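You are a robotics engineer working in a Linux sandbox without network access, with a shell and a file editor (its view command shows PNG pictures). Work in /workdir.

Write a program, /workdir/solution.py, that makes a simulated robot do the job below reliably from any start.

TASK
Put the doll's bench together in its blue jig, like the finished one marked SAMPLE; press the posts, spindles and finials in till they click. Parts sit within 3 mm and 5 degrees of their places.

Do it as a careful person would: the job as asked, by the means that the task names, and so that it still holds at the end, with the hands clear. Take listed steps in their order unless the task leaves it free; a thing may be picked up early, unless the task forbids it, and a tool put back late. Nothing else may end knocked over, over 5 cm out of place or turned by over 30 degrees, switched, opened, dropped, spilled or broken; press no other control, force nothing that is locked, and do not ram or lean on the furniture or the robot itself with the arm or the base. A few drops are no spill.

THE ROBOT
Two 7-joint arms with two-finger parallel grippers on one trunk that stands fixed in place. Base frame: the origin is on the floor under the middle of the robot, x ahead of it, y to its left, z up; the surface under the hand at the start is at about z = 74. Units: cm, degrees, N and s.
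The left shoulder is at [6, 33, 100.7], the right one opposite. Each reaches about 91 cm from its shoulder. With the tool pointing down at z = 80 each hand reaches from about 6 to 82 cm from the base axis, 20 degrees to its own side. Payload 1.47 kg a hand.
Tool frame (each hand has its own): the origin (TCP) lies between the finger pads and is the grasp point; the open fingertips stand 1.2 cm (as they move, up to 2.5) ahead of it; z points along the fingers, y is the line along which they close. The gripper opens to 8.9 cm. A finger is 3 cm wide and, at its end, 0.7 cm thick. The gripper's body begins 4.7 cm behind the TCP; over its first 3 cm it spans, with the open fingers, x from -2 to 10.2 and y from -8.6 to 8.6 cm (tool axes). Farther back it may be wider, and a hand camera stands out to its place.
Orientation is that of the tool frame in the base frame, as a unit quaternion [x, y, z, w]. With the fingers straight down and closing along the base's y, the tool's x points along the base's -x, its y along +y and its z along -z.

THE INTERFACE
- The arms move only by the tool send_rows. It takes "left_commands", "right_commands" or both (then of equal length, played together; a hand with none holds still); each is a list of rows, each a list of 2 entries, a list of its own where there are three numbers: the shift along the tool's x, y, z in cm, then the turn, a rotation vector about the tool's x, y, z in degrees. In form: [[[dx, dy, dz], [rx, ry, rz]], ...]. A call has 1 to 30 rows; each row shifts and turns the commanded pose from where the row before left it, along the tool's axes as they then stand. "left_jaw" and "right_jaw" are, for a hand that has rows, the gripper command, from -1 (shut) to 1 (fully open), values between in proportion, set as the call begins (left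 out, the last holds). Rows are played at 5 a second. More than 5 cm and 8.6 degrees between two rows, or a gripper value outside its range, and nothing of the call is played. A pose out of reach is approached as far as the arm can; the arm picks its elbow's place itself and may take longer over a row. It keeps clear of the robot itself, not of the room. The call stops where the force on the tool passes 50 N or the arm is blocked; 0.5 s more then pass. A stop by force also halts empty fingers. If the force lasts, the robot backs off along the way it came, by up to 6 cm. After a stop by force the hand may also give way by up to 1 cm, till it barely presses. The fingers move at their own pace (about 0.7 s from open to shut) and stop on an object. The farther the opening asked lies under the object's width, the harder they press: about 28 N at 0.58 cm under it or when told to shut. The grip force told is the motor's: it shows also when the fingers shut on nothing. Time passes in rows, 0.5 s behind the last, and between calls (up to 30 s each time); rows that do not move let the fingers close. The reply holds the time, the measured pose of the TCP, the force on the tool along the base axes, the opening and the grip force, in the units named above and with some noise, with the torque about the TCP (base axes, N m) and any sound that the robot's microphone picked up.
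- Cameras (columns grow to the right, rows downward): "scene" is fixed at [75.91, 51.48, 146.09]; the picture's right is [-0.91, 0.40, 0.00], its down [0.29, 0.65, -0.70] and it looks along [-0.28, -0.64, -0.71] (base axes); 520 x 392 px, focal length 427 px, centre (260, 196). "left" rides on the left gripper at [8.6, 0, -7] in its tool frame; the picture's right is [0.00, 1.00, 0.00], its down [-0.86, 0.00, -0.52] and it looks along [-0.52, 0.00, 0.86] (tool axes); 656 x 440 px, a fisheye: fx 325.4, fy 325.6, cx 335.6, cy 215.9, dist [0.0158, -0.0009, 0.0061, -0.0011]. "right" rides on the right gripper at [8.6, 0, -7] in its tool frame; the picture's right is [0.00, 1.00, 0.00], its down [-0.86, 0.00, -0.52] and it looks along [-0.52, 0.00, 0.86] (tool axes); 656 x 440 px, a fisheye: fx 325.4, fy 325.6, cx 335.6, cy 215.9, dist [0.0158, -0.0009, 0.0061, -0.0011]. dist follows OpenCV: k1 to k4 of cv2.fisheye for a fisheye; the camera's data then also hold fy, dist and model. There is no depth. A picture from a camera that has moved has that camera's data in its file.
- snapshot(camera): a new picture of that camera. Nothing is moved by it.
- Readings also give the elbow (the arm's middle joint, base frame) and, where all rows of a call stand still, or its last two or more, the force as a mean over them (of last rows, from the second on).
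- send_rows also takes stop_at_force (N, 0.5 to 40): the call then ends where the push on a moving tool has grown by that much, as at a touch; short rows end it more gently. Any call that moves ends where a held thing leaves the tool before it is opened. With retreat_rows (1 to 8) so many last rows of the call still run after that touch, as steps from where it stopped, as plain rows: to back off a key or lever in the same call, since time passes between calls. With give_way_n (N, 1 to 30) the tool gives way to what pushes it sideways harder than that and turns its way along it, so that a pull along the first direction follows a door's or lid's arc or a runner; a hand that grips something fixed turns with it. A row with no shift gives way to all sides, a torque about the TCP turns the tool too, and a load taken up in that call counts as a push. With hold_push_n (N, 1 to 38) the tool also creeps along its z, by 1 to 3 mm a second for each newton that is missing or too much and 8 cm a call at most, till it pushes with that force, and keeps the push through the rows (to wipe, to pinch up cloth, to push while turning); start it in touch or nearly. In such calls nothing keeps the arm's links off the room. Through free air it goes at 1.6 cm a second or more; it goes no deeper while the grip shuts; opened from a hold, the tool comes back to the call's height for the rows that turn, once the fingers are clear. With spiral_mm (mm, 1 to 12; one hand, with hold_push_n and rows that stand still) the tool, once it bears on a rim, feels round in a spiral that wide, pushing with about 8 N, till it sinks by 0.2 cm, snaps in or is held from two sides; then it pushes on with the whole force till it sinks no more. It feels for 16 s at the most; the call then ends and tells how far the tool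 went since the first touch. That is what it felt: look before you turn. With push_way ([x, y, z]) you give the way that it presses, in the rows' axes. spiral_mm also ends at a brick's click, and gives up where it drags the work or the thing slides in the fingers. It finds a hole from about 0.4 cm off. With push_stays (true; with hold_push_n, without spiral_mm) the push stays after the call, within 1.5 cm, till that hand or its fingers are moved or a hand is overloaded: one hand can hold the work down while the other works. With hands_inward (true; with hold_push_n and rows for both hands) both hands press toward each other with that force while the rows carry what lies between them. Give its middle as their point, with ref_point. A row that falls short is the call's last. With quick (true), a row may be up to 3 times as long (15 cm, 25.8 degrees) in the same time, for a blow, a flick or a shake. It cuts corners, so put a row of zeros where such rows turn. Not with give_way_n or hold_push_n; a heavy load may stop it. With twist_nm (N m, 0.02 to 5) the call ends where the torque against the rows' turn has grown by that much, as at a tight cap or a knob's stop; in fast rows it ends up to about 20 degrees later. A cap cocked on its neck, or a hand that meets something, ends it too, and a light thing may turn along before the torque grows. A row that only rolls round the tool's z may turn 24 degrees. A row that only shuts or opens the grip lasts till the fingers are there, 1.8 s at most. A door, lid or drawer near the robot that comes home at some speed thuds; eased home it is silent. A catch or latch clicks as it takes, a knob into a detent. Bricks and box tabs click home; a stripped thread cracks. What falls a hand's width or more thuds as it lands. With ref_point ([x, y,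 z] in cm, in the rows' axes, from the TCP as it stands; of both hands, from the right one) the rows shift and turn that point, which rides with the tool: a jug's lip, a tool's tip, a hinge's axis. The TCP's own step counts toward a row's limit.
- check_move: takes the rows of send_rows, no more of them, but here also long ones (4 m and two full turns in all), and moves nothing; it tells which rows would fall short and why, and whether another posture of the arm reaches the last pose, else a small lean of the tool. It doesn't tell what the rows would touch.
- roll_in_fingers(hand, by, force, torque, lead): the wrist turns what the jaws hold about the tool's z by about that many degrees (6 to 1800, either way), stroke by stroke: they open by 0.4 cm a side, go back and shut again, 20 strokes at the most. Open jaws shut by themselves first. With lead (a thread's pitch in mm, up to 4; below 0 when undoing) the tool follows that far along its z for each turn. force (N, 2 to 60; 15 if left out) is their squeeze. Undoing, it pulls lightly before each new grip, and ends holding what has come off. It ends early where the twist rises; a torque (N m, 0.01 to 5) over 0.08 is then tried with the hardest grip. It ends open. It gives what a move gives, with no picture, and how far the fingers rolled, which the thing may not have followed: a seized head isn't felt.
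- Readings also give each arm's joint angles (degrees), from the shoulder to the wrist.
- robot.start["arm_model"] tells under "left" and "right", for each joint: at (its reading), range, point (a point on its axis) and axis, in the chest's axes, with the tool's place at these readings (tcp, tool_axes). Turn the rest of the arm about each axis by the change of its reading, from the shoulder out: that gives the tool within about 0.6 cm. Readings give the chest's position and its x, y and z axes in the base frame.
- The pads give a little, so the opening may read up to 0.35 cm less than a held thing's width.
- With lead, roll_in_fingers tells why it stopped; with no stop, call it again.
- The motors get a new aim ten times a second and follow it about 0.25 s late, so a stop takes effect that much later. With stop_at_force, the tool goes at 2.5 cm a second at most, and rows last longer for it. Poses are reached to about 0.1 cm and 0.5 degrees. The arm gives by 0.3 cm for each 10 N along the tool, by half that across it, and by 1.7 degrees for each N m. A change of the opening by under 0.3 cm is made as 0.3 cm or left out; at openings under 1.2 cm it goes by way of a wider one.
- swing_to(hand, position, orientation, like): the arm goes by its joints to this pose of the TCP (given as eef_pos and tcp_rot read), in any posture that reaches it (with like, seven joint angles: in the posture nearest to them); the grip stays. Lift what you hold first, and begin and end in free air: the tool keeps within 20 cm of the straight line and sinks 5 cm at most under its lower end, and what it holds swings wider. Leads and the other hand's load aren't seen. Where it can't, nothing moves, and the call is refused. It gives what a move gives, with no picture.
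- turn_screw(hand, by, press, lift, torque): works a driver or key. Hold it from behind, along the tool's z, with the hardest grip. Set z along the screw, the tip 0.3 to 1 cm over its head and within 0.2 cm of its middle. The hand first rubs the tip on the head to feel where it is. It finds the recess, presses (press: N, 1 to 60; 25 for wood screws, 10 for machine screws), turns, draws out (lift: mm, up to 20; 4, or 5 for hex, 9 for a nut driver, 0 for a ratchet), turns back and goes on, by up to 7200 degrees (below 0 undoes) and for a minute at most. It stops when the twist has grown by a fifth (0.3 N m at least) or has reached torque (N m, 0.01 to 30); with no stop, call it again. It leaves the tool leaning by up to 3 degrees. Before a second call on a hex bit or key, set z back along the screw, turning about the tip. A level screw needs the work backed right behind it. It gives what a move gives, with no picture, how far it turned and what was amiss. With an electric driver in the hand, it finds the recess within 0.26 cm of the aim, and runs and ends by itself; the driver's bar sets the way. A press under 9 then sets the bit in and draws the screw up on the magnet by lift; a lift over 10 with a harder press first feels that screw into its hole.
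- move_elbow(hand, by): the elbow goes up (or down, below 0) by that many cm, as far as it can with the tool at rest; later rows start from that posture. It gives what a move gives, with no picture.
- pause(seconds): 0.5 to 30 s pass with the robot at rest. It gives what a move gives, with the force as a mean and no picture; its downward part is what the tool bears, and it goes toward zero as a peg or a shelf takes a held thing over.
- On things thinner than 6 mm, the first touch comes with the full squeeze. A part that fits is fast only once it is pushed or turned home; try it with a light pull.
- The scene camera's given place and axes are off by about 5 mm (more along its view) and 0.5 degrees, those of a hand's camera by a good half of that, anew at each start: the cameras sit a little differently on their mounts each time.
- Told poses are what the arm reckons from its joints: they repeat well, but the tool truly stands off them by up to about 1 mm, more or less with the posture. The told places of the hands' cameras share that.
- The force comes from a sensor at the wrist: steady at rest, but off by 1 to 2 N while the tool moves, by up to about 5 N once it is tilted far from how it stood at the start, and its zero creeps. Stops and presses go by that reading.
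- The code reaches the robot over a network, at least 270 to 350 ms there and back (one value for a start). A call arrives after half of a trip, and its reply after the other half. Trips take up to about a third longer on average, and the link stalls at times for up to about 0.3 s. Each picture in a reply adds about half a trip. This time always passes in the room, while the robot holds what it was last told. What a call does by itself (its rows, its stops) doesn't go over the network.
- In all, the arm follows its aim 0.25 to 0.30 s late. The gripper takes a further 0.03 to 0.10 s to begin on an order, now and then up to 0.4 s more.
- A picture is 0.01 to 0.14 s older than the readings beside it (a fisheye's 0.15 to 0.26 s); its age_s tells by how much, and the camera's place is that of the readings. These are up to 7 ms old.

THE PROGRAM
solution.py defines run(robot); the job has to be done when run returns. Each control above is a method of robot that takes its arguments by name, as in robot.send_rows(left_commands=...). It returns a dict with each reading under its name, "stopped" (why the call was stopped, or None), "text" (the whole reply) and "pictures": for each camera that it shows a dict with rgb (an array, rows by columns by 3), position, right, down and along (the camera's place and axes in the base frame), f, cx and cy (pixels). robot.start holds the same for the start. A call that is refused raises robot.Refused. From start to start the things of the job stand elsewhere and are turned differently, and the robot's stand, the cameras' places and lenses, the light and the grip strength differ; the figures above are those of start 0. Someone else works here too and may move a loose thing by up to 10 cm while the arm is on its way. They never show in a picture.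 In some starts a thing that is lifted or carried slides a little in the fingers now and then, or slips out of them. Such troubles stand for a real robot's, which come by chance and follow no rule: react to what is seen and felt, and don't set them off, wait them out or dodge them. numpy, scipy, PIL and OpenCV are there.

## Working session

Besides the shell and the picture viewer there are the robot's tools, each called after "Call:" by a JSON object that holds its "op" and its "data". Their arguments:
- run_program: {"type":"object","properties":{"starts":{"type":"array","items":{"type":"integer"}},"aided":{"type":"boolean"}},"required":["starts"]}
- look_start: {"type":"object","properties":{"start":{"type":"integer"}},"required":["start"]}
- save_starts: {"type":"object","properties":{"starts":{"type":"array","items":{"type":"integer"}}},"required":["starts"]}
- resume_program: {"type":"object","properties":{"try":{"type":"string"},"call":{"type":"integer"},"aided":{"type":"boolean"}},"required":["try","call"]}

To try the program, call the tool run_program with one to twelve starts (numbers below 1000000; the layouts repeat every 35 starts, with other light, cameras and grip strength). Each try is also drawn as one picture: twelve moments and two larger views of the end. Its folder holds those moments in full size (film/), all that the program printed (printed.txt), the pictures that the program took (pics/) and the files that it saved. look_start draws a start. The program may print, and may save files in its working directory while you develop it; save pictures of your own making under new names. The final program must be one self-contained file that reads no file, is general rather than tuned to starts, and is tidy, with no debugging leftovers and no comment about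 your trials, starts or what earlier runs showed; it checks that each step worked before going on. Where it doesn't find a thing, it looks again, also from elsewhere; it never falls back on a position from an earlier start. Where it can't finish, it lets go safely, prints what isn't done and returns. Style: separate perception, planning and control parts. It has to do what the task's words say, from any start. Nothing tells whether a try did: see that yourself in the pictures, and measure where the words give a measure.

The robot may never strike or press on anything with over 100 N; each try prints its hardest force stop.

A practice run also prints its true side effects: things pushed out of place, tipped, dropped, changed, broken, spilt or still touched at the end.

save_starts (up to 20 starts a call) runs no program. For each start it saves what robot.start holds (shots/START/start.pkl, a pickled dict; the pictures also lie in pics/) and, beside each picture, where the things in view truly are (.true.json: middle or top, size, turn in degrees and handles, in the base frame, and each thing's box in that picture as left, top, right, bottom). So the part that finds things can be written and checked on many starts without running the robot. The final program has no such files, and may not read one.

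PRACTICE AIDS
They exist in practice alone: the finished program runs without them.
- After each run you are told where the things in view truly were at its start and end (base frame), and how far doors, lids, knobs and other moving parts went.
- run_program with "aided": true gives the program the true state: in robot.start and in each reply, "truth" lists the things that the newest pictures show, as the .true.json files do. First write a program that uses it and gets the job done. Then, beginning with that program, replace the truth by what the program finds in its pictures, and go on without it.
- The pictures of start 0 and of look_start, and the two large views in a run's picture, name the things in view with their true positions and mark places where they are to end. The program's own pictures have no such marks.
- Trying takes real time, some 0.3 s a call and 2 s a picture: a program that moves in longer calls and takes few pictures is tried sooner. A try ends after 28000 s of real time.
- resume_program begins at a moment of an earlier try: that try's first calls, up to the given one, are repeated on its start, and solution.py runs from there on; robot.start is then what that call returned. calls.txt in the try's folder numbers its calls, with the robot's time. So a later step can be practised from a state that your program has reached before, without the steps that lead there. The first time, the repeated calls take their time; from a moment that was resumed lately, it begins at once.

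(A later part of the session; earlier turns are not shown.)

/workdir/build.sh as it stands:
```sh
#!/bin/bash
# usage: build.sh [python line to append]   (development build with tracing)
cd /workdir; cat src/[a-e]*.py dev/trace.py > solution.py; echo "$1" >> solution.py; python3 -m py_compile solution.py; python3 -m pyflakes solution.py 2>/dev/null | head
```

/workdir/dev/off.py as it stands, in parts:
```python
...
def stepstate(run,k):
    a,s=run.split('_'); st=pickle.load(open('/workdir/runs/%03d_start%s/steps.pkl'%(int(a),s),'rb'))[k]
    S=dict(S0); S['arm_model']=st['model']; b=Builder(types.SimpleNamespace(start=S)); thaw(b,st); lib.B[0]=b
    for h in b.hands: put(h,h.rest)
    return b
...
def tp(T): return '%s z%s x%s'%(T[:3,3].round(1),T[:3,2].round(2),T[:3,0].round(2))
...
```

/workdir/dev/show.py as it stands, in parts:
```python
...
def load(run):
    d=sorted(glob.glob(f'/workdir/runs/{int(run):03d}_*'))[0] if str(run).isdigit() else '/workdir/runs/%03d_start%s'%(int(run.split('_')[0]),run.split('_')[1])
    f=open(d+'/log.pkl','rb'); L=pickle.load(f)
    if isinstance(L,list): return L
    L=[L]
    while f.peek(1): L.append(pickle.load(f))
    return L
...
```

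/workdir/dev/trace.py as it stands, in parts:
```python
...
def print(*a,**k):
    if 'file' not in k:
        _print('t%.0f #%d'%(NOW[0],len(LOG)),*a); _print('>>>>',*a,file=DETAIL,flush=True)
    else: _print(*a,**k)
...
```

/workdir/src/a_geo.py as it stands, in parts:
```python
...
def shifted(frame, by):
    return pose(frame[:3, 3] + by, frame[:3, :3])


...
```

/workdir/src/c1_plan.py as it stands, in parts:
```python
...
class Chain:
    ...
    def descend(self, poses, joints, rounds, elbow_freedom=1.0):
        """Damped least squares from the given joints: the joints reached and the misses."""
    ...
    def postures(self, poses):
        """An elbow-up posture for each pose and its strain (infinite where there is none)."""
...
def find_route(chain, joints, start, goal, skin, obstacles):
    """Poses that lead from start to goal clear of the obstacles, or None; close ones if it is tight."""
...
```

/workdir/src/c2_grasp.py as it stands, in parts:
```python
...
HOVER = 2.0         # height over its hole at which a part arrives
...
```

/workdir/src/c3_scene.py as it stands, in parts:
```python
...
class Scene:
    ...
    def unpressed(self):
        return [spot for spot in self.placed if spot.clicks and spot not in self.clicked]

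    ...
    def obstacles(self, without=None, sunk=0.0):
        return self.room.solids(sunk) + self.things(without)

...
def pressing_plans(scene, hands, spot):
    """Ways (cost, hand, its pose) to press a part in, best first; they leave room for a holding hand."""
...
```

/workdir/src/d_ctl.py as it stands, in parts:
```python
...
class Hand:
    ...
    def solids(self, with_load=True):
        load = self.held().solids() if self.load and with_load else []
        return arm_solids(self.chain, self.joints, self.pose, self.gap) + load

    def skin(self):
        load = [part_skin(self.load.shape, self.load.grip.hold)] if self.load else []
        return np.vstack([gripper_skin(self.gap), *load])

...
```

```bash
cd /workdir/dev && cat trace.py | cut -c1-260 | head -70; cat > t55.py <<'EOF'
from off import *
for run,k,pic in (('41_266',48,145),('41_257',44,None)):
    L=load(run)
    if pic is None:
        print([ (i,e['tag']) for i,e in enumerate(L) if e['tag'] in('judge','survey')][-40:]); continue
    e=L[pic]; b=stepstate(run,k); s=b.scene; h=b.hands[1]
    h.pose=h.aim=e['T']['right']; h.joints=e['J']['right']; h.gap=0
    print(tp(h.pose),np.degrees(h.joints).round(0), np.degrees(h.chain.postures([h.pose])[0][0]).round(0))
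    print(np.degrees(h.chain.low),np.degrees(h.chain.high))
    spot=s.unpressed()[0]
    _,hand,tool=pressing_plans(s,b.hands,spot)[0]; print(hand.side,tp(tool),np.degrees(h.chain.postures([tool])[0][0]).round(0))
    path=find_route(h.chain,h.joints,h.aim,shifted(tool,HOVER*Z),h.skin(),s.obstacles()+h.other.solids())
    j=h.joints
    for f in path:
        (j,),(m,)=h.chain.descend(f[None],j[None],4); print(tp(f),np.degrees(j).round(0),round(m,2))
EOF
OMP_NUM_THREADS=1 python3 t55.py; grep -n "" ../runs/041_start266/calls.txt | sed -n 1,3p | cut -c1-200
```

```text
import pickle, time as _time, traceback, sys
np.set_printoptions(suppress=True,linewidth=220,precision=2)
TRUTH=[None]; LOG=[]; TAG=['']; DETAIL=open('detail.txt','w') if __name__!='lib' else sys.stdout; NOW=[0.0]; B=[None]; FIRST=True
def D(*a): print(*a,file=DETAIL,flush=True)
def show_pose(F): return '%s yaw %.1f tilt %.1f'%(F[:3,3].round(2),bearing(F[:3,0]),angle_between(F[:3,2],Z))
def TRACE(h,reply,path,options):
    NOW[0]=reply['time']; e=h.pose[:3,3]-path[-1][:3,3]; a=turn_vector(h.pose[:3,:3]@path[-1][:3,:3].T)
    D('      %s t%.1f n%d p%s e%s a%s F%s g%.2f'%(h.side[0],reply['time'],len(path),h.pose[:3,3].round(2),e.round(2),a.round(1),h.force.round(1),h.gap),[v for k,v in options.items() if k!='push_way'] or '',(reply['stopped'] or '').replace('the force on the too
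def KEEP(h,picture,view):
    pic=dict(picture); 
    LOG.append(dict(tag=TAG[0],cam=h.side,pic=pic,T={x.side:x.pose for x in (h,h.other)},J={x.side:x.joints for x in (h,h.other)},gap=h.gap,gaps={x.side:x.gap for x in (h,h.other)},mount=h.camera.mount.copy(),tint=h.camera.mat_tint.copy(),state=freeze()))
    LOG[-1]['truth']=TRUTH[0]
    with open('log.pkl','ab') as f: pickle.dump(LOG[-1],f)
    LOG[-1]=None
    D('      picture',len(LOG)-1,TAG[0],h.side)
SHAPES={s.name:s for s in (JIG,*STAGES)}
def freeze():
    b=B[0]; s=b.scene; so=lambda x:(x.frame,x.half,x.radius)
    return dict(time=NOW[0],doubtful=s.doubtful and SPOTS.index(s.doubtful),bench=s.bench,room=s.room and (so(s.room.mat),[so(r) for r in s.room.fixtures]),loose=[(p.shape.name,p.frame) for p in s.loose],placed=[SPOTS.index(x) for x in s.placed],clicked=[SPOTS
      cams={h.side:(h.camera.mount,h.camera.mat_tint) for h in b.hands},loads={h.side:h.load and (h.load.shape.name,tuple(h.load.grip),h.load.lie,h.load.spot and SPOTS.index(h.load.spot)) for h in b.hands},prepared=[x.name for x,n in b.clearings.items() if n>=
def thaw(b,st):
    s=b.scene; s.bench=st['bench']; s.room=st['room'] and Room(Solid(*st['room'][0]),[Solid(*r) for r in st['room'][1]]); s.loose=[Guess(SHAPES[n],f) for n,f in st['loose']]
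    s.placed=[SPOTS[i] for i in st['placed']]; s.clicked=[SPOTS[i] for i in st['clicked']]; b.clearings=Counter({SHAPES[n]:MOST_CLEARINGS for n in st['prepared']}); b.lookout.uncalibrated=[]; s.doubtful=None if st.get('doubtful') is None else SPOTS[st['doubtfu
    for h in b.hands:
        h.camera.mount,h.camera.mat_tint=st['cams'][h.side]; l=st['loads'][h.side]
        h.load=l and Load(SHAPES[l[0]],Grip(*l[1]),l[2],None if l[3] is None else SPOTS[l[3]])
def lean(T): return round(angle_between(T[:3,2],-Z))
def NOTE(what,*a):
    if what=='survey':
        s=a[0].scene; D('SURVEY jig',show_pose(s.bench),'mat',s.room.mat.frame[:2,3],2*s.room.mat.half[:2],'racks',[(r.frame[:2,3].round(0).tolist(),(2*r.half[:2]).round(1).tolist()) for r in s.room.fixtures])
        D('   ',' | '.join('%s %s %.2f'%(p.shape.name[:4],p.middle.round(1),p.support) for p in s.loose))
    elif what=='pick':
        p=a[0]; D('PICK t%.0f'%NOW[0],p and (p.part.shape.name,p.hand.side,p.part.middle.round(1),'cost %.1f lean %d'%(p.cost,lean(p.tool)),p.spot and SPOTS.index(p.spot)))
    elif what=='refit': D('  refit',TAG[0],'moved',(a[1].middle-a[0].middle).round(2),'turn %.1f sup %.2f n%d'%(distance(a[0].frame,a[1].frame)[1],a[1].support,a[1].seen))
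    elif what=='watch': D('  watch',a[0].watching,'lean',lean(a[1].pose),'ray',(a[2]-place(a[1].other.pose,CAMERA_PLACE)).round(0))
    elif what=='compare':
        base,part,rivals,views,spot=a; rel=inverse(base.frame)@part.frame
        D('  %s views %d base %.2f n%d %s part %.2f n%d rel %s yaw %.1f tilt %.1f'%(TAG[0],len(views),base.support,base.seen,show_pose(base.frame),part.support,part.seen,(rel[:3,3]-spot.frame[:3,3]).round(2),bearing(rel[:3,0]),angle_between(rel[:3,2],Z)),'riva
    elif what=='miss': D('  miss',a[0].round(2).tolist())
    elif what=='lower': D('  lower %d N depth %.2f'%a[:2],a[2].force.round(1),a[2].clicked)
    elif what=='put_down': D('PUT',show_pose(a[0]),'%.1f'%a[1])
    elif what=='press': c,h,t=a[0]; D('PRESS t%.0f'%NOW[0],h.side,'cost %.1f lean'%c,lean(t))
    elif what=='hold': D('  hold lean',lean(a[0].pose),place(inverse(B[0].scene.bench)@a[0].pose,2.4*Z).round(1),'elbow',a[0].chain.elbow_room(a[0].joints[None],a[0].other.solids()))
    elif what=='shove': c,h,s,e,o=a[0]; D('SHOVE','drag'*o.drags,a[1].shape.name,a[1].middle.round(1),h.side,'cost %.1f lean %d'%(c,lean(s)),s[:3,3].round(1),(e-s)[:3,3].round(1))
    elif what=='hand_over': D('HANDOVER %.1f'%a[0][0],show_pose(a[0][1]))
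    elif what=='push': D('  push',a[0].round(1),a[1].round(2),a[2])
    else: D(what,*a)
_print=print
def print(*a,**k):
    if 'file' not in k:
        _print('t%.0f #%d'%(NOW[0],len(LOG)),*a); _print('>>>>',*a,file=DETAIL,flush=True)
    else: _print(*a,**k)
RESUME=None
def run(robot):
    t0=_time.time(); c0=_time.process_time()
    try:
        if RESUME:
            st=pickle.load(open(RESUME[0]+'/steps.pkl','rb'))[RESUME[1]]; robot.start['arm_model']=st['model']
        b=B[0]=Builder(robot); steps=[]; step=b.step
        def logged():
            steps.append(freeze()); D('STEP',len(steps)-1,'t%.1f'%NOW[0]); pickle.dump(steps,open('steps.pkl','wb')); return step()
        b.step=logged
        if RESUME:
            thaw(b,st)
            try:
                for _ in range(RESUME[2]):
                    if not b.step(): break
                if RESUME[2]<50: return
[ 62.7 -18.5  99.6] z[ 0.97  0.26 -0.01] x[ 0.01 -0.    1.  ] [-109.  -60.  109.  139.   -0.  -77.   55.] [ 13.  28.   0. 139.  -1. -77.   1.]
[-170. -111. -170.    2. -170.  -90. -170.] [170. 113. 170. 176. 170. 173. 170.]
right [ 64.5 -18.   99.3] z[ 0.  0. -1.] x[ 0.97 -0.26  0.  ] [15. 26. -1. 77.  0. 76. 29.]
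[ 62.7 -18.5 101.3] z[ 0.97  0.26 -0.01] x[ 0.01 -0.    1.  ] [-108.  -57.  107.  139.   -3.  -76.   55.] 0.0
[ 62.8 -18.5 101.3] z[ 0.96  0.26 -0.11] x[ 0.11 -0.01  0.99] [-106.  -53.  103.  140.  -11.  -70.   57.] 0.0
[ 62.9 -18.5 101.3] z[ 0.95  0.26 -0.2 ] x[ 0.22 -0.02  0.98] [-104.  -47.  100.  140.  -20.  -64.   59.] 0.0
[ 63.  -18.4 101.3] z[ 0.92  0.25 -0.3 ] x[ 0.31 -0.02  0.95] [-102.  -41.   97.  138.  -30.  -56.   62.] 0.0
[ 63.1 -18.4 101.3] z[ 0.89  0.24 -0.39] x[ 0.41 -0.03  0.91] [-100.  -35.   95.  136.  -40.  -47.   65.] 0.0
[ 63.2 -18.4 101.3] z[ 0.85  0.23 -0.48] x[ 0.5  -0.04  0.87] [-99. -26.  95. 133. -51. -37.  71.] 0.0
[ 63.4 -18.3 101.3] z[ 0.8   0.22 -0.56] x[ 0.58 -0.05  0.81] [-105.  -14.  103.  127.  -68.  -23.   80.] 0.01
[ 63.5 -18.3 101.3] z[ 0.74  0.2  -0.64] x[ 0.66 -0.06  0.75] [-130.   -0.  139.  135.  -22.   -8.   32.] 2.87
[ 63.6 -18.3 101.3] z[ 0.68  0.18 -0.71] x[ 0.73 -0.08  0.68] [-129.   -1.  144.  130.    6.    5.    9.] 0.01
[ 63.7 -18.2 101.3] z[ 0.61  0.16 -0.78] x[ 0.79 -0.09  0.6 ] [-129.   -2.  143.  125.    5.   14.   12.] 0.0
[ 63.8 -18.2 101.3] z[ 0.53  0.14 -0.83] x[ 0.85 -0.11  0.52] [-129.   -4.  143.  120.    6.   24.   14.] 0.0
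[ 63.9 -18.2 101.3] z[ 0.45  0.12 -0.88] x[ 0.89 -0.13  0.44] [-130.   -6.  143.  114.    8.   33.   15.] 0.0
[ 64.1 -18.1 101.3] z[ 0.37  0.1  -0.92] x[ 0.92 -0.15  0.35] [-131.  -10.  143.  107.   10.   43.   15.] 0.0
[ 64.2 -18.1 101.3] z[ 0.28  0.08 -0.96] x[ 0.95 -0.17  0.26] [-132.  -14.  143.  100.   12.   52.   16.] 0.0
[ 64.3 -18.  101.3] z[ 0.19  0.05 -0.98] x[ 0.96 -0.2   0.17] [-134.  -19.  143.   92.   14.   62.   17.] 0.0
[ 64.4 -18.  101.3] z[ 0.09  0.03 -1.  ] x[ 0.97 -0.23  0.09] [-137.  -24.  143.   84.   16.   71.   18.] 0.0
[ 64.5 -18.  101.3] z[-0. -0. -1.] x[ 0.97 -0.26  0.  ] [-141.  -30.  144.   74.   18.   81.   20.] 0.0
[(68, 'survey'), (69, 'survey'), (70, 'survey'), (71, 'survey'), (79, 'judge'), (80, 'judge'), (86, 'judge'), (87, 'judge'), (95, 'judge'), (96, 'judge'), (102, 'judge'), (103, 'judge'), (109, 'judge'), (110, 'judge'), (118, 'judge'), (119, 'judge'), (125, 'judge'), (126, 'judge'), (134, 'judge'), (135, 'judge'), (145, 'judge'), (146, 'judge'), (154, 'judge'), (155, 'judge'), (156, 'survey'), (157, 'survey'), (158, 'survey'), (159, 'survey'), (160, 'survey'), (161, 'survey'), (162, 'survey'), (163, 'survey'), (164, 'survey'), (165, 'survey'), (166, 'survey'), (167, 'survey'), (168, 'survey'), (169, 'survey'), (180, 'judge'), (181, 'judge')]
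1:1 5.0 s send_rows
2:2 7.4 s swing_to
3:3 12.7 s send_rows
```

```bash
cd /workdir && cp -r src bak/src_35 && ./build.sh && python3 -c "import ast;ast.parse(open('solution.py').read())"
```

```text
(no output)
```

Call:
{"op": "run_program", "data": {"starts": [249,246,247,250,251,256]}}

```text
start 249: the program ran to its end; ended at 1452 s after 596 calls; force stops 0; side effects: none; picture: runs/042_start249/film.png
truly, at the start (base frame, cm): blue leg jig middle [62.5, -8.0, 76.7], turned -90.0 degrees; doll bench leg middle [55.0, 24.2, 79.4], turned -90.0 degrees; doll bench leg middle [55.0, 19.8, 79.4], turned -90.0 degrees; doll bench leg middle [55.0, 15.4, 79.4], turned -90.0 degrees; doll bench leg middle [55.0, 11.0, 79.4], turned -90.0 degrees; doll bench seat middle [74.5, 5.1, 75.8], turned -93.0 degrees; crest rail middle [75.3, -32.2, 76.3], turned -67.0 degrees; pale back spindle middle [68.0, -25.5, 79.6], turned -90.0 degrees; pale back spindle middle [68.0, -29.9, 79.6], turned -90.0 degrees; pale back spindle middle [68.0, -34.3, 79.6], turned -90.0 degrees; pale back spindle middle [68.0, -38.7, 79.6], turned -90.0 degrees; pale back spindle middle [68.0, -43.1, 79.6], turned -90.0 degrees; thick back post middle [68.0, 21.0, 79.6], turned -90.0 degrees; thick back post middle [68.0, 15.0, 79.6], turned -90.0 degrees; acorn finial middle [77.5, -11.3, 75.7], turned -53.0 degrees; acorn finial middle [51.6, -13.4, 75.7], turned 34.0 degrees
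truly, at the end (base frame, cm): blue leg jig middle [62.5, -8.0, 76.7], turned -90.0 degrees; doll bench leg middle [60.7, 0.0, 79.8], turned 134.0 degrees; doll bench leg middle [64.3, 0.0, 79.8], turned 30.0 degrees; doll bench leg middle [60.7, -16.0, 79.8], turned -75.0 degrees; doll bench leg middle [64.3, -16.0, 79.8], turned 166.0 degrees; doll bench seat middle [62.5, -8.0, 84.0], turned -90.0 degrees; crest rail middle [64.4, -7.9, 93.1], turned 90.0 degrees; pale back spindle middle [64.4, -11.2, 88.2], turned -75.0 degrees; pale back spindle middle [64.4, -1.3, 88.2], turned -135.0 degrees; pale back spindle middle [64.4, -14.5, 88.2], turned -90.0 degrees; pale back spindle middle [64.4, -7.9, 88.2], turned 135.0 degrees; pale back spindle middle [64.4, -4.6, 88.2], turned 135.0 degrees; thick back post middle [64.4, 2.1, 88.2], turned -90.0 degrees; thick back post middle [64.4, -17.9, 88.2], turned 17.0 degrees; acorn finial middle [64.4, -17.9, 95.1], turned -105.0 degrees; acorn finial middle [64.4, 2.1, 95.1], turned 105.0 degrees
t514 #65 Setback: the post slipped out of the fingers
t1452 #157 The bench is put together.
t1452 #157 real 1304 cpu 75 MB 266

start 246: the program ran to its end; ended at 1377 s after 570 calls; force stops 0; side effects: none; picture: runs/042_start246/film.png
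truly, at the start (base frame, cm): blue leg jig middle [62.5, 7.0, 76.7], turned -90.0 degrees; doll bench leg middle [55.0, 39.2, 79.4], turned -90.0 degrees; doll bench leg middle [55.0, 34.8, 79.4], turned -90.0 degrees; doll bench leg middle [55.0, 30.4, 79.4], turned -90.0 degrees; doll bench leg middle [55.0, 26.0, 79.4], turned -90.0 degrees; doll bench seat middle [43.0, 29.5, 75.5], turned 132.0 degrees; crest rail middle [80.2, 7.7, 76.3], turned 60.0 degrees; pale back spindle middle [68.0, -10.5, 79.6], turned -90.0 degrees; pale back spindle middle [68.0, -14.9, 79.6], turned -90.0 degrees; pale back spindle middle [68.0, -19.3, 79.6], turned -90.0 degrees; pale back spindle middle [68.0, -23.7, 79.6], turned -90.0 degrees; pale back spindle middle [68.0, -28.1, 79.6], turned -90.0 degrees; thick back post middle [68.0, 36.0, 79.6], turned -90.0 degrees; thick back post middle [68.0, 30.0, 79.6], turned -90.0 degrees; acorn finial middle [70.0, -32.5, 75.7], turned 179.0 degrees; acorn finial middle [77.5, -28.6, 75.7], turned 85.0 degrees
truly, at the end (base frame, cm): blue leg jig middle [62.5, 7.0, 76.7], turned -90.0 degrees; doll bench leg middle [64.3, -1.0, 79.8], turned -60.0 degrees; doll bench leg middle [64.4, 15.0, 79.8], turned -75.0 degrees; doll bench seat middle [62.6, 7.0, 84.0], turned -90.0 degrees; crest rail middle [64.4, 7.0, 93.1], turned 90.0 degrees; pale back spindle middle [64.5, 3.7, 88.2], turned -135.0 degrees; pale back spindle middle [64.5, 7.0, 88.2], turned -135.0 degrees; pale back spindle middle [64.5, 13.6, 88.2], turned -135.0 degrees; pale back spindle middle [64.5, 0.4, 88.2], turned -106.0 degrees; pale back spindle middle [64.5, 10.3, 88.2], turned 60.0 degrees; thick back post middle [64.4, -3.0, 88.2], turned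 -165.0 degrees; thick back post middle [64.5, 17.0, 88.2], turned -105.0 degrees; acorn finial middle [64.4, -3.0, 95.1], turned -150.0 degrees; acorn finial middle [64.5, 17.0, 95.1], turned 150.0 degrees
t1377 #144 The bench is put together.
t1377 #144 real 1249 cpu 68 MB 228

start 247: the program ran to its end; ended at 1306 s after 541 calls; force stops 0; side effects: none; picture: runs/042_start247/film.png
truly, at the start (base frame, cm): blue leg jig middle [62.5, 2.0, 76.7], turned -90.0 degrees; doll bench leg middle [55.0, 34.2, 79.4], turned -90.0 degrees; doll bench leg middle [55.0, 29.8, 79.4], turned -90.0 degrees; doll bench leg middle [55.0, 25.4, 79.4], turned -90.0 degrees; doll bench leg middle [55.0, 21.0, 79.4], turned -90.0 degrees; doll bench seat middle [48.3, -0.7, 75.8], turned -73.0 degrees; crest rail middle [78.7, 8.8, 76.3], turned -78.0 degrees; pale back spindle middle [68.0, -15.5, 79.6], turned -90.0 degrees; pale back spindle middle [68.0, -19.9, 79.6], turned -90.0 degrees; pale back spindle middle [68.0, -24.3, 79.6], turned -90.0 degrees; pale back spindle middle [68.0, -28.7, 79.6], turned -90.0 degrees; pale back spindle middle [68.0, -33.1, 79.6], turned -90.0 degrees; thick back post middle [68.0, 31.0, 79.6], turned -90.0 degrees; thick back post middle [68.0, 25.0, 79.6], turned -90.0 degrees; acorn finial middle [78.7, -29.0, 75.7], turned 174.0 degrees; acorn finial middle [63.7, -17.9, 75.7], turned 87.0 degrees
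truly, at the end (base frame, cm): blue leg jig middle [62.5, 2.0, 76.7], turned -90.0 degrees; doll bench leg middle [60.7, 10.0, 79.8], turned -30.0 degrees; doll bench leg middle [64.3, -6.0, 79.8], turned 119.0 degrees; doll bench leg middle [64.3, 10.0, 79.8], turned -44.0 degrees; doll bench seat middle [62.5, 2.0, 84.0], turned -90.0 degrees; crest rail middle [64.4, 2.0, 93.1], turned -90.0 degrees; pale back spindle middle [64.4, 8.6, 88.2], turned -135.0 degrees; pale back spindle middle [64.4, 2.0, 88.2], turned -135.0 degrees; pale back spindle middle [64.4, -1.3, 88.2], turned -105.0 degrees; pale back spindle middle [64.4, -4.6, 88.2], turned 106.0 degrees; pale back spindle middle [64.4, 5.3, 88.2], turned -120.0 degrees; thick back post middle [64.4, -8.0, 88.2], turned 30.0 degrees; thick back post middle [64.4, 12.0, 88.2], turned -120.0 degrees; acorn finial middle [64.4, -8.0, 95.1], turned -151.0 degrees; acorn finial middle [64.4, 12.0, 95.1], turned 168.0 degrees
t1306 #139 The bench is put together.
t1306 #139 real 1202 cpu 64 MB 266

start 250: the program ran to its end; ended at 1324 s after 548 calls; force stops 0; side effects: none; picture: runs/042_start250/film.png
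truly, at the start (base frame, cm): blue leg jig middle [63.7, 5.8, 76.7], turned -88.0 degrees; doll bench leg middle [55.0, 34.2, 79.4], turned -90.0 degrees; doll bench leg middle [55.0, 29.8, 79.4], turned -90.0 degrees; doll bench leg middle [55.0, 25.4, 79.4], turned -90.0 degrees; doll bench leg middle [55.0, 21.0, 79.4], turned -90.0 degrees; doll bench seat middle [48.7, 7.0, 75.8], turned 65.0 degrees; crest rail middle [78.9, 9.3, 76.3], turned -70.0 degrees; pale back spindle middle [68.0, -15.5, 79.6], turned -90.0 degrees; pale back spindle middle [68.0, -19.9, 79.6], turned -90.0 degrees; pale back spindle middle [68.0, -24.3, 79.6], turned -90.0 degrees; pale back spindle middle [68.0, -28.7, 79.6], turned -90.0 degrees; pale back spindle middle [68.0, -33.1, 79.6], turned -90.0 degrees; thick back post middle [68.0, 31.0, 79.6], turned -90.0 degrees; thick back post middle [68.0, 25.0, 79.6], turned -90.0 degrees; acorn finial middle [43.1, -13.2, 74.7], turned -175.0 degrees; acorn finial middle [50.2, -27.7, 75.7], turned 38.0 degrees
truly, at the end (base frame, cm): blue leg jig middle [63.7, 5.8, 76.7], turned -88.0 degrees; doll bench leg middle [65.2, 13.8, 79.8], turned 3.0 degrees; doll bench leg middle [61.6, 13.7, 79.8], turned -57.0 degrees; doll bench leg middle [65.8, -2.2, 79.8], turned 123.0 degrees; doll bench seat middle [63.7, 5.8, 84.0], turned -88.0 degrees; crest rail middle [65.6, 5.8, 93.1], turned -88.0 degrees; pale back spindle middle [65.5, 9.2, 88.2], turned -133.0 degrees; pale back spindle middle [65.8, 2.6, 88.2], turned -133.0 degrees; pale back spindle middle [65.4, 12.4, 88.2], turned 62.0 degrees; pale back spindle middle [65.6, 5.9, 88.2], turned -133.0 degrees; pale back spindle middle [65.9, -0.7, 88.2], turned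 -88.0 degrees; thick back post middle [66.0, -4.1, 88.2], turned 32.0 degrees; thick back post middle [65.3, 15.8, 88.2], turned -119.0 degrees; acorn finial middle [65.2, 15.8, 95.1], turned 169.0 degrees; acorn finial middle [66.0, -4.1, 95.1], turned 144.0 degrees
t1323 #145 The bench is put together.
t1323 #145 real 1234 cpu 69 MB 263

start 251: the program ran to its end; ended at 1531 s after 646 calls; force stops 0; side effects: none; picture: runs/042_start251/film.png
truly, at the start (base frame, cm): blue leg jig middle [62.5, 2.0, 76.7], turned -90.0 degrees; doll bench leg middle [55.0, 34.2, 79.4], turned -90.0 degrees; doll bench leg middle [55.0, 29.8, 79.4], turned -90.0 degrees; doll bench leg middle [55.0, 25.4, 79.4], turned -90.0 degrees; doll bench leg middle [55.0, 21.0, 79.4], turned -90.0 degrees; doll bench seat middle [43.3, 23.8, 75.5], turned 130.0 degrees; crest rail middle [79.0, -28.2, 76.3], turned 90.0 degrees; pale back spindle middle [68.0, -15.5, 79.6], turned -90.0 degrees; pale back spindle middle [68.0, -19.9, 79.6], turned -90.0 degrees; pale back spindle middle [68.0, -24.3, 79.6], turned -90.0 degrees; pale back spindle middle [68.0, -28.7, 79.6], turned -90.0 degrees; pale back spindle middle [68.0, -33.1, 79.6], turned -90.0 degrees; thick back post middle [68.0, 31.0, 79.6], turned -90.0 degrees; thick back post middle [68.0, 25.0, 79.6], turned -90.0 degrees; acorn finial middle [51.3, -34.0, 75.7], turned 56.0 degrees; acorn finial middle [55.9, -31.1, 75.7], turned -177.0 degrees
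truly, at the end (base frame, cm): blue leg jig middle [62.5, 2.0, 76.7], turned -90.0 degrees; doll bench leg middle [60.7, 10.0, 79.8], turned -90.0 degrees; doll bench leg middle [60.7, -6.0, 79.8], turned 165.0 degrees; doll bench seat middle [62.5, 2.0, 84.0], turned -90.0 degrees; crest rail middle [64.4, 2.0, 93.1], turned 90.0 degrees; pale back spindle middle [64.4, -4.6, 88.2], turned 104.0 degrees; pale back spindle middle [64.4, -1.3, 88.2], turned 103.0 degrees; pale back spindle middle [64.4, 8.6, 88.2], turned 60.0 degrees; pale back spindle middle [64.4, 5.3, 88.2], turned -135.0 degrees; pale back spindle middle [64.4, 2.0, 88.2], turned -89.0 degrees; thick back post middle [64.4, 12.0, 88.2], turned -90.0 degrees; thick back post middle [64.4, -8.0, 88.2], turned 29.0 degrees; acorn finial middle [64.4, -8.0, 95.1], turned -68.0 degrees; acorn finial middle [64.4, 12.0, 95.1], turned -179.0 degrees
t1309 #146 Setback: the finial is no longer where it was seen
t1531 #174 The bench is put together.
t1531 #174 real 1429 cpu 143 MB 274

start 256: the program ran to its end; ended at 2654 s after 1311 calls; force stops 0; side effects: none; picture: runs/042_start256/film.png
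truly, at the start (base frame, cm): blue leg jig middle [60.0, -1.2, 76.7], turned -53.0 degrees; doll bench leg middle [55.0, 34.2, 79.4], turned -90.0 degrees; doll bench leg middle [55.0, 29.8, 79.4], turned -90.0 degrees; doll bench leg middle [55.0, 25.4, 79.4], turned -90.0 degrees; doll bench leg middle [55.0, 21.0, 79.4], turned -90.0 degrees; doll bench seat middle [45.7, 26.2, 75.6], turned -71.0 degrees; crest rail middle [74.5, -15.8, 76.3], turned -91.0 degrees; pale back spindle middle [68.0, -15.5, 79.6], turned -90.0 degrees; pale back spindle middle [68.0, -19.9, 79.6], turned -90.0 degrees; pale back spindle middle [68.0, -24.3, 79.6], turned -90.0 degrees; pale back spindle middle [68.0, -28.7, 79.6], turned -90.0 degrees; pale back spindle middle [68.0, -33.1, 79.6], turned -90.0 degrees; thick back post middle [68.0, 31.0, 79.6], turned -90.0 degrees; thick back post middle [68.0, 25.0, 79.6], turned -90.0 degrees; acorn finial middle [78.8, -19.4, 75.7], turned 63.0 degrees; acorn finial middle [57.2, -22.6, 75.7], turned -75.0 degrees
truly, at the end (base frame, cm): blue leg jig middle [60.0, -1.2, 76.7], turned -53.0 degrees; doll bench leg middle [63.4, -8.8, 79.8], turned 51.0 degrees; doll bench leg middle [56.7, 6.2, 79.8], turned -38.0 degrees; doll bench leg middle [53.8, 4.1, 79.8], turned -21.0 degrees; doll bench leg middle [66.3, -6.6, 79.8], turned 156.0 degrees; doll bench seat middle [60.1, -1.3, 84.0], turned -53.0 degrees; crest rail middle [61.6, -0.1, 93.1], turned -53.0 degrees; pale back spindle middle [63.6, -2.8, 88.2], turned 142.0 degrees; pale back spindle middle [59.6, 2.5, 88.2], turned -99.0 degrees; pale back spindle middle [57.6, 5.1, 88.2], turned -98.0 degrees; pale back spindle middle [65.5, -5.4, 88.2], turned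 142.0 degrees; pale back spindle middle [61.6, -0.1, 88.2], turned -68.0 degrees; thick back post middle [55.6, 7.9, 88.2], turned -128.0 degrees; thick back post middle [67.6, -8.1, 88.2], turned -166.0 degrees; acorn finial middle [93.7, -20.0, 74.7], turned -164.0 degrees; acorn finial middle [67.6, -8.1, 95.1], turned -98.0 degrees
t245 #32 Setback: the leg slipped out of the fingers
t1152 #135 Setback: the crest rail slipped out of the fingers
t1480 #176 Setback: no finial was found that can be got at
t1626 #208 Setback: no finial was found that can be got at
t1689 #224 Setback: no finial was found that can be got at
t1750 #240 Setback: no finial was found that can be got at
t1815 #256 Setback: no finial was found that can be got at
t1876 #272 Setback: no finial was found that can be got at
t1939 #288 Setback: no finial was found that can be got at
t2004 #304 Setback: no finial was found that can be got at
t2068 #320 Setback: no finial was found that can be got at
t2134 #336 Setback: no finial was found that can be got at
t2199 #352 Setback: no finial was found that can be got at
t2265 #368 Setback: no finial was found that can be got at
t2329 #384 Setback: no finial was found that can be got at
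t2394 #400 Setback: no finial was found that can be got at
t2455 #416 Setback: no finial was found that can be got at
t2516 #432 Setback: no finial was found that can be got at
t2580 #448 Setback: no finial was found that can be got at
t2643 #464 Setback: no finial was found that can be got at
t2652 #464 Not done: finial not in place
t2652 #464 real 2195 cpu 210 MB 268
```

```bash
cd /workdir && grep -E '^(SHOVE|PICK|>>>>|PUT|HAND|STEP|PRESS)|^    [a-z]{3,4} \[' runs/042_start256/detail.txt | sed -E 's/(leg|spin|post) \[[^]]*\] [0-9.]* \| //g' | cut -c1-220 | grep -v '^STEP' | head -70
```

```text
    seat [45.7 26.3 75.6] 0.91 | cres [ 74.4 -15.8  76.3] 0.99 | fini [ 78.8 -19.4  75.7] 0.72 | fini [ 57.1 -22.6  75.7] 0.67
PICK t168 ('leg', 'left', array([55. , 21.1, 79.5]), 'cost 1.0 lean 25', 3)
PICK t221 ('leg', 'left', array([55. , 25.5, 79.4]), 'cost 1.1 lean 25', 2)
>>>> Setback: the leg slipped out of the fingers
    seat [45.7 26.3 75.6] 0.89 | cres [ 74.5 -15.8  76.4] 0.90 | fini [ 57.2 -22.5  75.7] 0.74 | fini [ 78.8 -19.4  75.7] 0.73
PICK t296 ('leg', 'left', array([58.5, 22.1, 75.9]), 'cost 4.0 lean 19', None)
PICK t309 ('leg', 'left', array([58.5, 22. , 75.8]), 'cost 4.1 lean 20', None)
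PUT [42.    1.55 74.77] yaw 90.0 tilt 90.0 2.5
PICK t341 ('leg', 'right', array([42. ,  6. , 74.8]), 'cost 1.8 lean 30', 0)
PICK t356 ('leg', 'right', array([42.4,  5.8, 74.7]), 'cost 1.7 lean 28', 0)
PICK t400 ('leg', 'left', array([55. , 34.3, 79.4]), 'cost 1.1 lean 25', 2)
PICK t455 ('leg', 'left', array([55. , 29.9, 79.4]), 'cost 0.8 lean 25', 1)
PICK t510 ('seat', 'left', array([45.7, 26.3, 75.6]), 'cost 1.7 lean 7', 4)
PICK t529 ('seat', 'left', array([45.7, 26.3, 75.6]), 'cost 1.7 lean 7', 4)
PICK t572 ('post', 'left', array([68. , 25.2, 79.6]), 'cost 1.4 lean 25', 6)
PRESS t635 right cost 1.6 lean 0
PICK t679 ('post', 'left', array([68. , 31.2, 79.7]), 'cost 0.8 lean 25', 5)
PRESS t724 left cost 1.0 lean 0
PICK t771 ('spindle', 'right', array([ 67.9, -24.3,  79.5]), 'cost 1.2 lean 25', 7)
PRESS t812 left cost 0.4 lean 0
PICK t833 ('spindle', 'right', array([ 67.9, -28.7,  79.6]), 'cost 1.2 lean 25', 11)
PRESS t880 right cost 0.9 lean 0
PICK t907 ('spindle', 'right', array([ 67.9, -15.5,  79.7]), 'cost 1.3 lean 25', 10)
PRESS t957 right cost 0.7 lean 0
PICK t983 ('spindle', 'right', array([ 67.9, -19.8,  79.5]), 'cost 1.2 lean 25', 8)
PRESS t1022 left cost 0.4 lean 0
PICK t1050 ('spindle', 'right', array([ 67.9, -33.1,  79.6]), 'cost 1.2 lean 25', 9)
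PRESS t1098 right cost 0.7 lean 0
PICK t1126 ('crest rail', 'right', array([ 74.5, -15.8,  76.4]), 'cost 2.6 lean 30', 12)
PICK t1138 ('crest rail', 'right', array([ 74.5, -15.9,  76.4]), 'cost 2.6 lean 30', 12)
>>>> Setback: the crest rail slipped out of the fingers
    cres [ 76.5 -16.   75.9] 0.99 | fini [ 92.5 -18.6  74.7] 0.99 | fini [ 57.3 -22.6  75.8] 0.71
PICK t1207 ('crest rail', 'right', array([ 76.5, -16. ,  75.9]), 'cost 3.8 lean 0', None)
PICK t1230 ('crest rail', 'right', array([ 76.5, -16. ,  75.8]), 'cost 3.8 lean 0', None)
HANDOVER -0.5 [ 50.   0. 104.] yaw 150.0 tilt 0.0
PICK t1328 ('finial', 'right', array([ 57.3, -22.6,  75.8]), 'cost 4.1 lean 0', None)
PICK t1342 ('finial', 'right', array([ 57.2, -22.6,  75.7]), 'cost 4.4 lean 0', None)
PUT [42.   -1.5  74.73] yaw 90.0 tilt 90.0 1.7
PICK t1370 ('finial', 'right', array([42. ,  0. , 74.7]), 'cost 0.9 lean 0', 14)
PICK t1380 ('finial', 'right', array([42.4,  0. , 74.8]), 'cost 0.8 lean 0', 14)
PRESS t1422 right cost 1.6 lean 10
>>>> Setback: no finial was found that can be got at
    fini [ 92.5 -18.6  74.7] 0.99
SHOVE  finial [ 92.5 -18.6  74.7] right cost 33.1 lean 60 [ 89.6 -16.3  76.8] [ 1.5 -2.7  0. ]
    fini [ 93.6 -20.1  74.7] 1.00
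>>>> Setback: no finial was found that can be got at
    fini [ 93.6 -20.1  74.7] 0.99
>>>> Setback: no finial was found that can be got at
    fini [ 93.6 -20.1  74.7] 1.00
>>>> Setback: no finial was found that can be got at
    fini [ 93.6 -20.1  74.7] 0.99
>>>> Setback: no finial was found that can be got at
    fini [ 93.7 -20.1  74.7] 1.00
>>>> Setback: no finial was found that can be got at
    fini [ 93.6 -20.   74.7] 1.00
>>>> Setback: no finial was found that can be got at
    fini [ 93.7 -20.1  74.7] 0.97
>>>> Setback: no finial was found that can be got at
    fini [ 93.6 -20.   74.7] 1.00
>>>> Setback: no finial was found that can be got at
    fini [ 93.6 -20.1  74.7] 0.98
>>>> Setback: no finial was found that can be got at
    fini [ 93.7 -20.   74.7] 0.98
>>>> Setback: no finial was found that can be got at
    fini [ 93.7 -20.1  74.7] 0.99
>>>> Setback: no finial was found that can be got at
    fini [ 93.6 -20.   74.7] 0.99
>>>> Setback: no finial was found that can be got at
    fini [ 93.6 -20.   74.8] 0.99
>>>> Setback: no finial was found that can be got at
```

View /workdir/runs/042_start256/film.png

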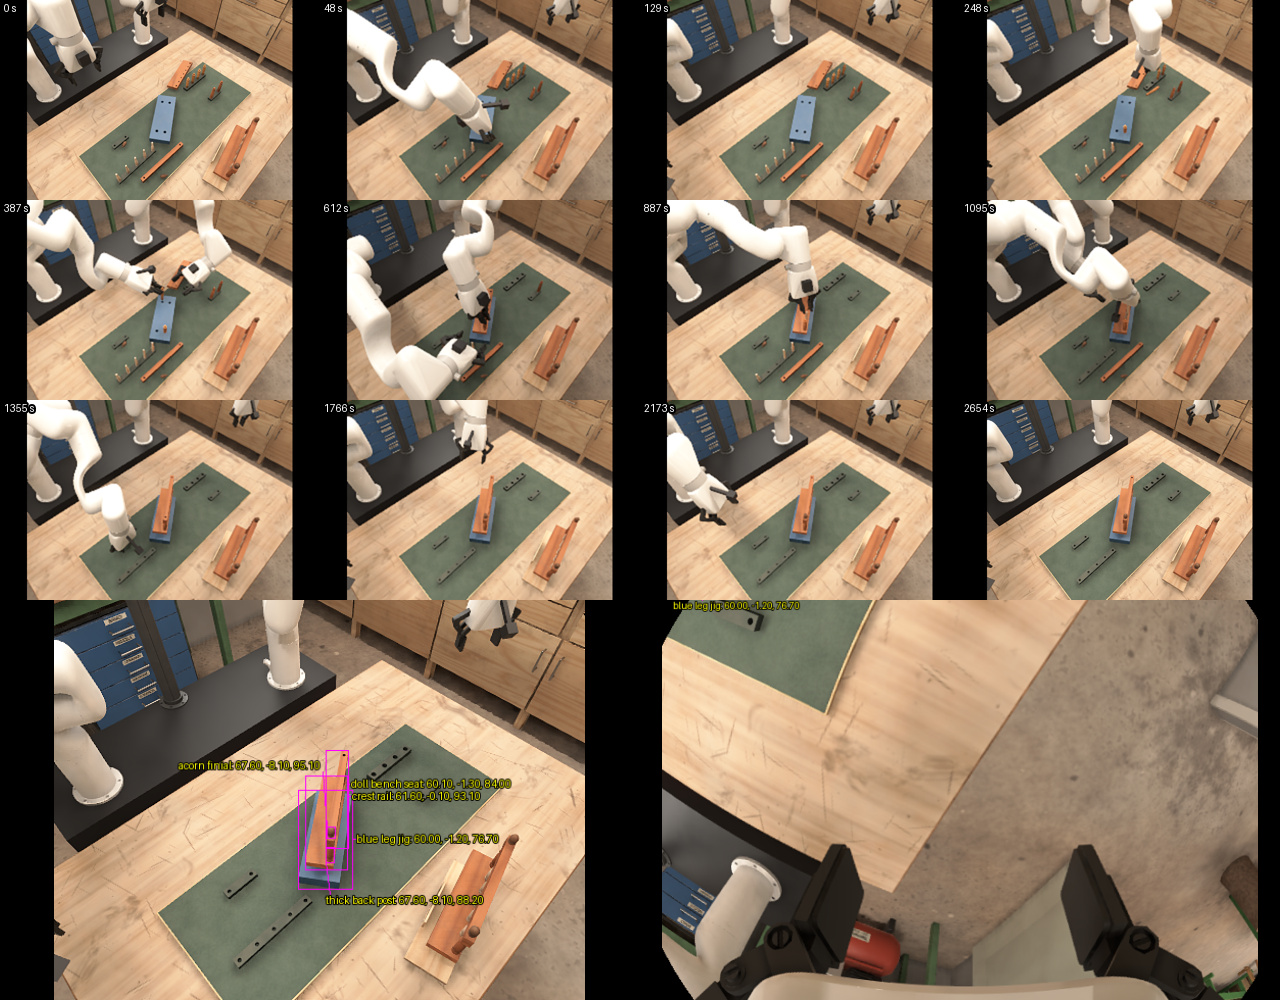

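```bash
cd /workdir/dev && cat t13.py | cut -c1-240; sed -n 1,200p t41.py | cut -c1-240
```

```text
from lib import *
import time,sys,types
st=start(0)
H=[Hand(types.SimpleNamespace(start=st),s) for s in ('left','right')]
H[0].other,H[1].other=H[1],H[0]
def scene_of(i):
    T=truth(i); sc=Scene(); j=[t for t in T if 'jig' in t['name']][0]; yaw=j['yaw']+180*(heading(j['yaw']+90)[0]<0)
    sc.bench=pose(j['centre'],turn(Z*yaw)); l=np.mean([t['centre'] for t in T if 'bench leg' in t['name']],0)
    rk=lambda x,y,n:Solid(pose([x,y,75.8]),np.array([1.2,n/2,0.8]))
    sc.room=Room(Solid(pose([l[0]+9.3,l[1]-25.4,73.5]),np.array([16.2,41.6,1.5])),[rk(l[0],l[1],16),rk(l[0]+13,l[1]+.4,8.5),rk(l[0]+13,l[1]-52,20),rk(l[0],l[1]-52,8.4)])
    for t in T:
        n=t['name']; c=np.array(t['centre'])
        if t['size'][2]>8: sc.loose.append(Guess({'leg':LEG,'post':POST,'spindle':SPINDLE}[n.split()[-1]],pose(c-4.45*Z)))
        elif 'finial' in n: sc.loose.append(next(lying_guesses(FINIAL,c,t['yaw']+(180 if c[2]>75 else 90),sc.room.floor)))
        elif 'jig' not in n: sc.loose.append(list(lying_guesses(SEAT if 'seat' in n else RAIL,c,t['yaw'],sc.room.floor))[2*(t['tilt']>60)])
    return sc
def lean(T): return round(angle_between(T[:3,2],-Z))
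def mv(sc,p):
    sc.loose=[x for x in sc.loose if x is not p.part]; p.hand.load=Load(p.part.shape,p.grip,lie_of(p.part),None); p.hand.gap=p.grip.width
    if p.hand.load.overturned:
        t=time.time(); pl=hand_over_plans(sc,p.hand); print('handover',p.hand.side,p.grip.hold[:3,3].round(1),len(pl),'t%.0f'%(time.time()-t))
        for c,f,g in pl[:3]: print('   %.1f'%c,show_pose(f),f[:3,0].round(2),(f@p.grip.hold)[:3,2].round(2),(f@g.hold)[:3,2].round(2),g.hold[:3,3].round(1))
        p.hand.load=p.hand.load._replace(lie=p.part.shape.lies()[0],grip=working_grips(p.part.shape)[0])
    P,c,F=put_down_poses(sc,p.hand); k=c.argmin(); sc.loose.append(Guess(p.part.shape,F[k]))
    return ' [mv %s%s %.0f l%d >%s %.0f]'%(p.part.shape.name[:2],p.hand.side[0].upper(),p.cost,lean(p.tool),F[k][:2,3].round(),c[k])
if __name__=='__main__':
 for i in eval(sys.argv[1]):
    sc=scene_of(i); out=''; t0=time.time()
    for shape,spots in STAGES.items():
        for n in range(3):
            p=hemmed_part(sc,H,shape); p=p and moving_pickup(sc,H,[p])
            if not p: break
            out+=' E'+mv(sc,p)
        for n in range(len(spots)+2):
            todo=sc.open_spots(shape)
            if not todo: break
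            parts=[p for p in sc.loose if p.shape is shape]
            if not parts: out+=' NONE'; break
            p=direct_pickup(sc,H,parts,todo)
            if p:
                if p.cost>7: out+=' %s%s%.0f'%(p.part.shape.name[:2],p.hand.side[0].upper(),p.cost)
                sc.loose=[x for x in sc.loose if x is not p.part]; sc.placed.append(p.spot)
                if p.spot.clicks:
                    pl=pressing_plans(sc,H,p.spot)
                    if not pl: out+=' NOPRESS'
                    elif lean(pl[0][2])>10: out+=' p%d'%lean(pl[0][2])
                continue
            p=moving_pickup(sc,H,parts)
            if not p: out+=' [STUCK %s]'%shape.name; break
            out+=mv(sc,p)
        for s in sc.open_spots(shape): sc.placed.append(s); out+=' !!'
        sc.loose=[x for x in sc.loose if x.shape is not shape]
    print(i,out,'t%.0f'%(time.time()-t0),flush=True)
"""Whole jobs on a kinematic stand-in, with noisy estimates, drops and moved parts. usage: t41.py first last [verbose]"""
from off import *
import sys,builtins,traceback
from t13 import scene_of
VERB=len(sys.argv)>3
if not VERB: lib.NOTE=lambda *a:None
lib.TRACE=lambda *a:None
class Refused(Exception): pass
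W=types.SimpleNamespace()
def _send(self,path,gap,options):
    j=self.joints
    for f in path: (j,),_=self.chain.descend(f[None],j[None],4)
    self.pose=self.aim=path[-1]; self.joints=j
    if gap is not None: self.gap=gap
Hand._send=_send; Hand.swing=lambda s,g,j:put(s,g); Hand.look=lambda s:(s.pose,s.gap)
def touch(self,goal,force,step=0.4):
    who=sys._getframe(1).f_code.co_name
    up={'put_down':1.0,'press':0.8,'hold_down':0.8,'lower':0.7}.get(who,0)
    self.play(between(self.aim,shifted(goal,up*Z),2)); return up>0
Hand.touch=touch
def take(self,load):
    self.gap=load.grip.width; self.load=load
    if sys._getframe(1).f_code.co_name=='pick': W.truth.remove(W.truth[nearest(self.held())]) if False else W.truth.pop(nearest(self.held()))
Hand.take=take
def push(self,most): self.clicked=True
Hand.push=push
def nearest(part): return min((k for k,t in enumerate(W.truth) if t.shape is part.shape),key=lambda k:norm(W.truth[k].middle-part.middle))
def noisy(t,s):
    r=W.r; return motion(np.r_[r.normal(0,s,3)*[1,1,1.1],np.radians(r.normal(0,s*(12 if t.shape is FINIAL else 3),3))],t.middle)@t.frame
def visible(part,views):
    s=W.b.scene; bl=s.room.fixtures+s.assembly().solids(s.bench)
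    pts=part.middle[None]+Z*0.6 if part.shape is FINIAL else place(part.frame,part_skin(part.shape,pose())[::3,:3])+0.6*Z
    return any(in_sight(p[None],g,pts,bl)[0]>0.15 for p,g in views)
def survey(self,hands):
    s=self.scene; self.sweeps+=1
    s.bench=shifted(W.bench,W.r.normal(0,0.04,3))
    if len(hands)==2: s.loose=[Guess(t.shape,noisy(t,0.09)) for t in W.truth]; [getattr(s.room,'uphold',lambda p:0)(p) for p in s.loose]
def refit(self,part,rivals,views,widely=False):
    t=W.truth[nearest(part)]
    if norm(t.middle-part.middle)>(8 if widely else 1) or not visible(t,views): raise Setback('the %s is no longer where it was seen %s'%(part.shape.name,'' if visible(t,views) else 'HIDDEN %s'%widely))
    part.frame=noisy(t,0.03); getattr(self.scene.room,'uphold',lambda p:0)(part)
def judge(self,views): self.scene.doubtful=None; return True
Lookout.survey=survey; Lookout.refit=refit; Lookout.judge=judge; Lookout.follow=lambda s,h:h.other.held()
def free_lie(shape,near,spread,other=None,lie=None):
    s=W.b.scene; obs=s.room.fixtures+s.assembly().solids(s.bench)+[x for t in W.truth if t is not other for x in t.solids()]
    for _ in range(500):
        p=near+heading(W.r.uniform(0,360))*W.r.uniform(0,spread)
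        G=list(lying_guesses(shape,p,W.r.uniform(0,360),s.room.floor)); g=G[W.r.integers(len(G)) if lie is None else lie]
        if 36<p[0]<82 and clearances([g.frame],part_skin(shape,pose()),obs)[0]>0.05: return g
def measure(self,hand,spot):
    if W.r.random()<W.drop*(3 if spot.shape is FINIAL else 1):
        g=free_lie(spot.shape,hand.held().middle,14)
        if g:
            W.truth.append(g); hand.load=None; hand.gap=0; W.fell=spot; W.log.append('[drop %s %s]'%(g.shape.name,g.middle.round(1))); raise Setback('slip')
    return spot.nearest(self.scene.bench,hand.held().frame)@hand.load.grip.hold
Lookout.measure=measure
_insert=Builder.insert
def insert(self,hand):
    try: _insert(self,hand)
    finally:
        if W.fell: self.scene.unplace(W.fell); W.fell=None
Builder.insert=insert
_put=Builder.put_down
def put_down_(self,hand): _put(self,hand); p=self.scene.loose[-1]; W.truth.append(Guess(p.shape,p.frame))
Builder.put_down=put_down_
_plans=lib.shoving_plans
def plans(scene,hands,part):
    P=_plans(scene,hands,part)
    if P:
        k=nearest(part); t=W.truth[k]; way=(P[0][3]-P[0][2])[:3,3]; tip=place(P[0][2],fingertip(0)*Z)
        o=P[0][4]; W.pending=(k,o.frames(t.frame)[-1]); W.log.append('[shove]')
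    return P
lib.shoving_plans=plans
_withdraw=Builder.withdraw
def withdraw(self):
    if W.pending and sys._getframe(1).f_code.co_name=='shove':
        k,f=W.pending; t=Guess(W.truth[k].shape,f); along=f[:3,:3]@lie_of(t)[0][0]
        W.truth[k]=min(lying_guesses(t.shape,t.middle,bearing(along),self.scene.room.floor),key=lambda g:angle_between(g.frame[:3,2],f[:3,2])+angle_between(g.frame[:3,0],f[:3,0])*isinstance(t.shape,Block))
    W.pending=None; _withdraw(self)
Builder.withdraw=withdraw
_step=Builder.step
def step(self):
    W.steps+=1; lying=[k for k,t in enumerate(W.truth) if not stands(t)]
    if lying and W.r.random()<W.move:
        k=W.r.choice(lying); t=W.truth[k]; g=free_lie(t.shape,t.middle,10,t,0)
        if g: W.truth[k]=g; W.log.append('[move %s %s @%d]'%(g.shape.name,g.middle.round(1),len(self.scene.placed)))
    return _step(self)
Builder.step=step
def say(*a,**k):
    if 'file' in k: return builtins.print(*a,**k)
    if VERB: builtins.print('>>>>',*a)
    W.log.append(a[0].replace('Setback: ',''))
lib.print=say
def job(seed):
    r=W.r=np.random.default_rng(seed); i=seed%35; sc=scene_of(i)
    sample=pose([max(r.uniform(90,97),12+max(p.middle[0] for p in sc.loose)),r.uniform(-15,15),76.3],turn(-90*Z)); sc.room.fixtures[:0]=[Solid(sample@pose(m),np.array(h)) for m,h in SAMPLE_BOXES]
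    b=W.b=lib.B[0]=Builder(types.SimpleNamespace(start=start(i),Refused=Refused)); b.scene.__dict__.update(sc.__dict__); b.lookout.uncalibrated=[]
    for h in b.hands: put(h,h.rest)
    W.truth=sc.loose; W.bench=sc.bench; W.log=[]; W.fell=W.pending=None; W.steps=0; W.drop,W.move=(0,0) if seed<1000 else (0.035,0.02); t=time.time()
    try: b.work(); b.finish()
    except Exception: W.log.append('CRASH '+traceback.format_exc())
    from itertools import groupby
    L=['%s%s'%(k,' x%d'%n if n>1 else '') for k,g in groupby(W.log) for n in [len(list(g))] if k!='slip']
    print(seed,i,'OK ' if 'together' in L[-1] else 'FAIL','steps',W.steps,'t%.0f'%(time.time()-t),'; '.join(L[:-1] if 'together' in L[-1] else L),flush=True)
if __name__=='__main__':
    for seed in range(int(sys.argv[1]),int(sys.argv[2])): job(seed)
```

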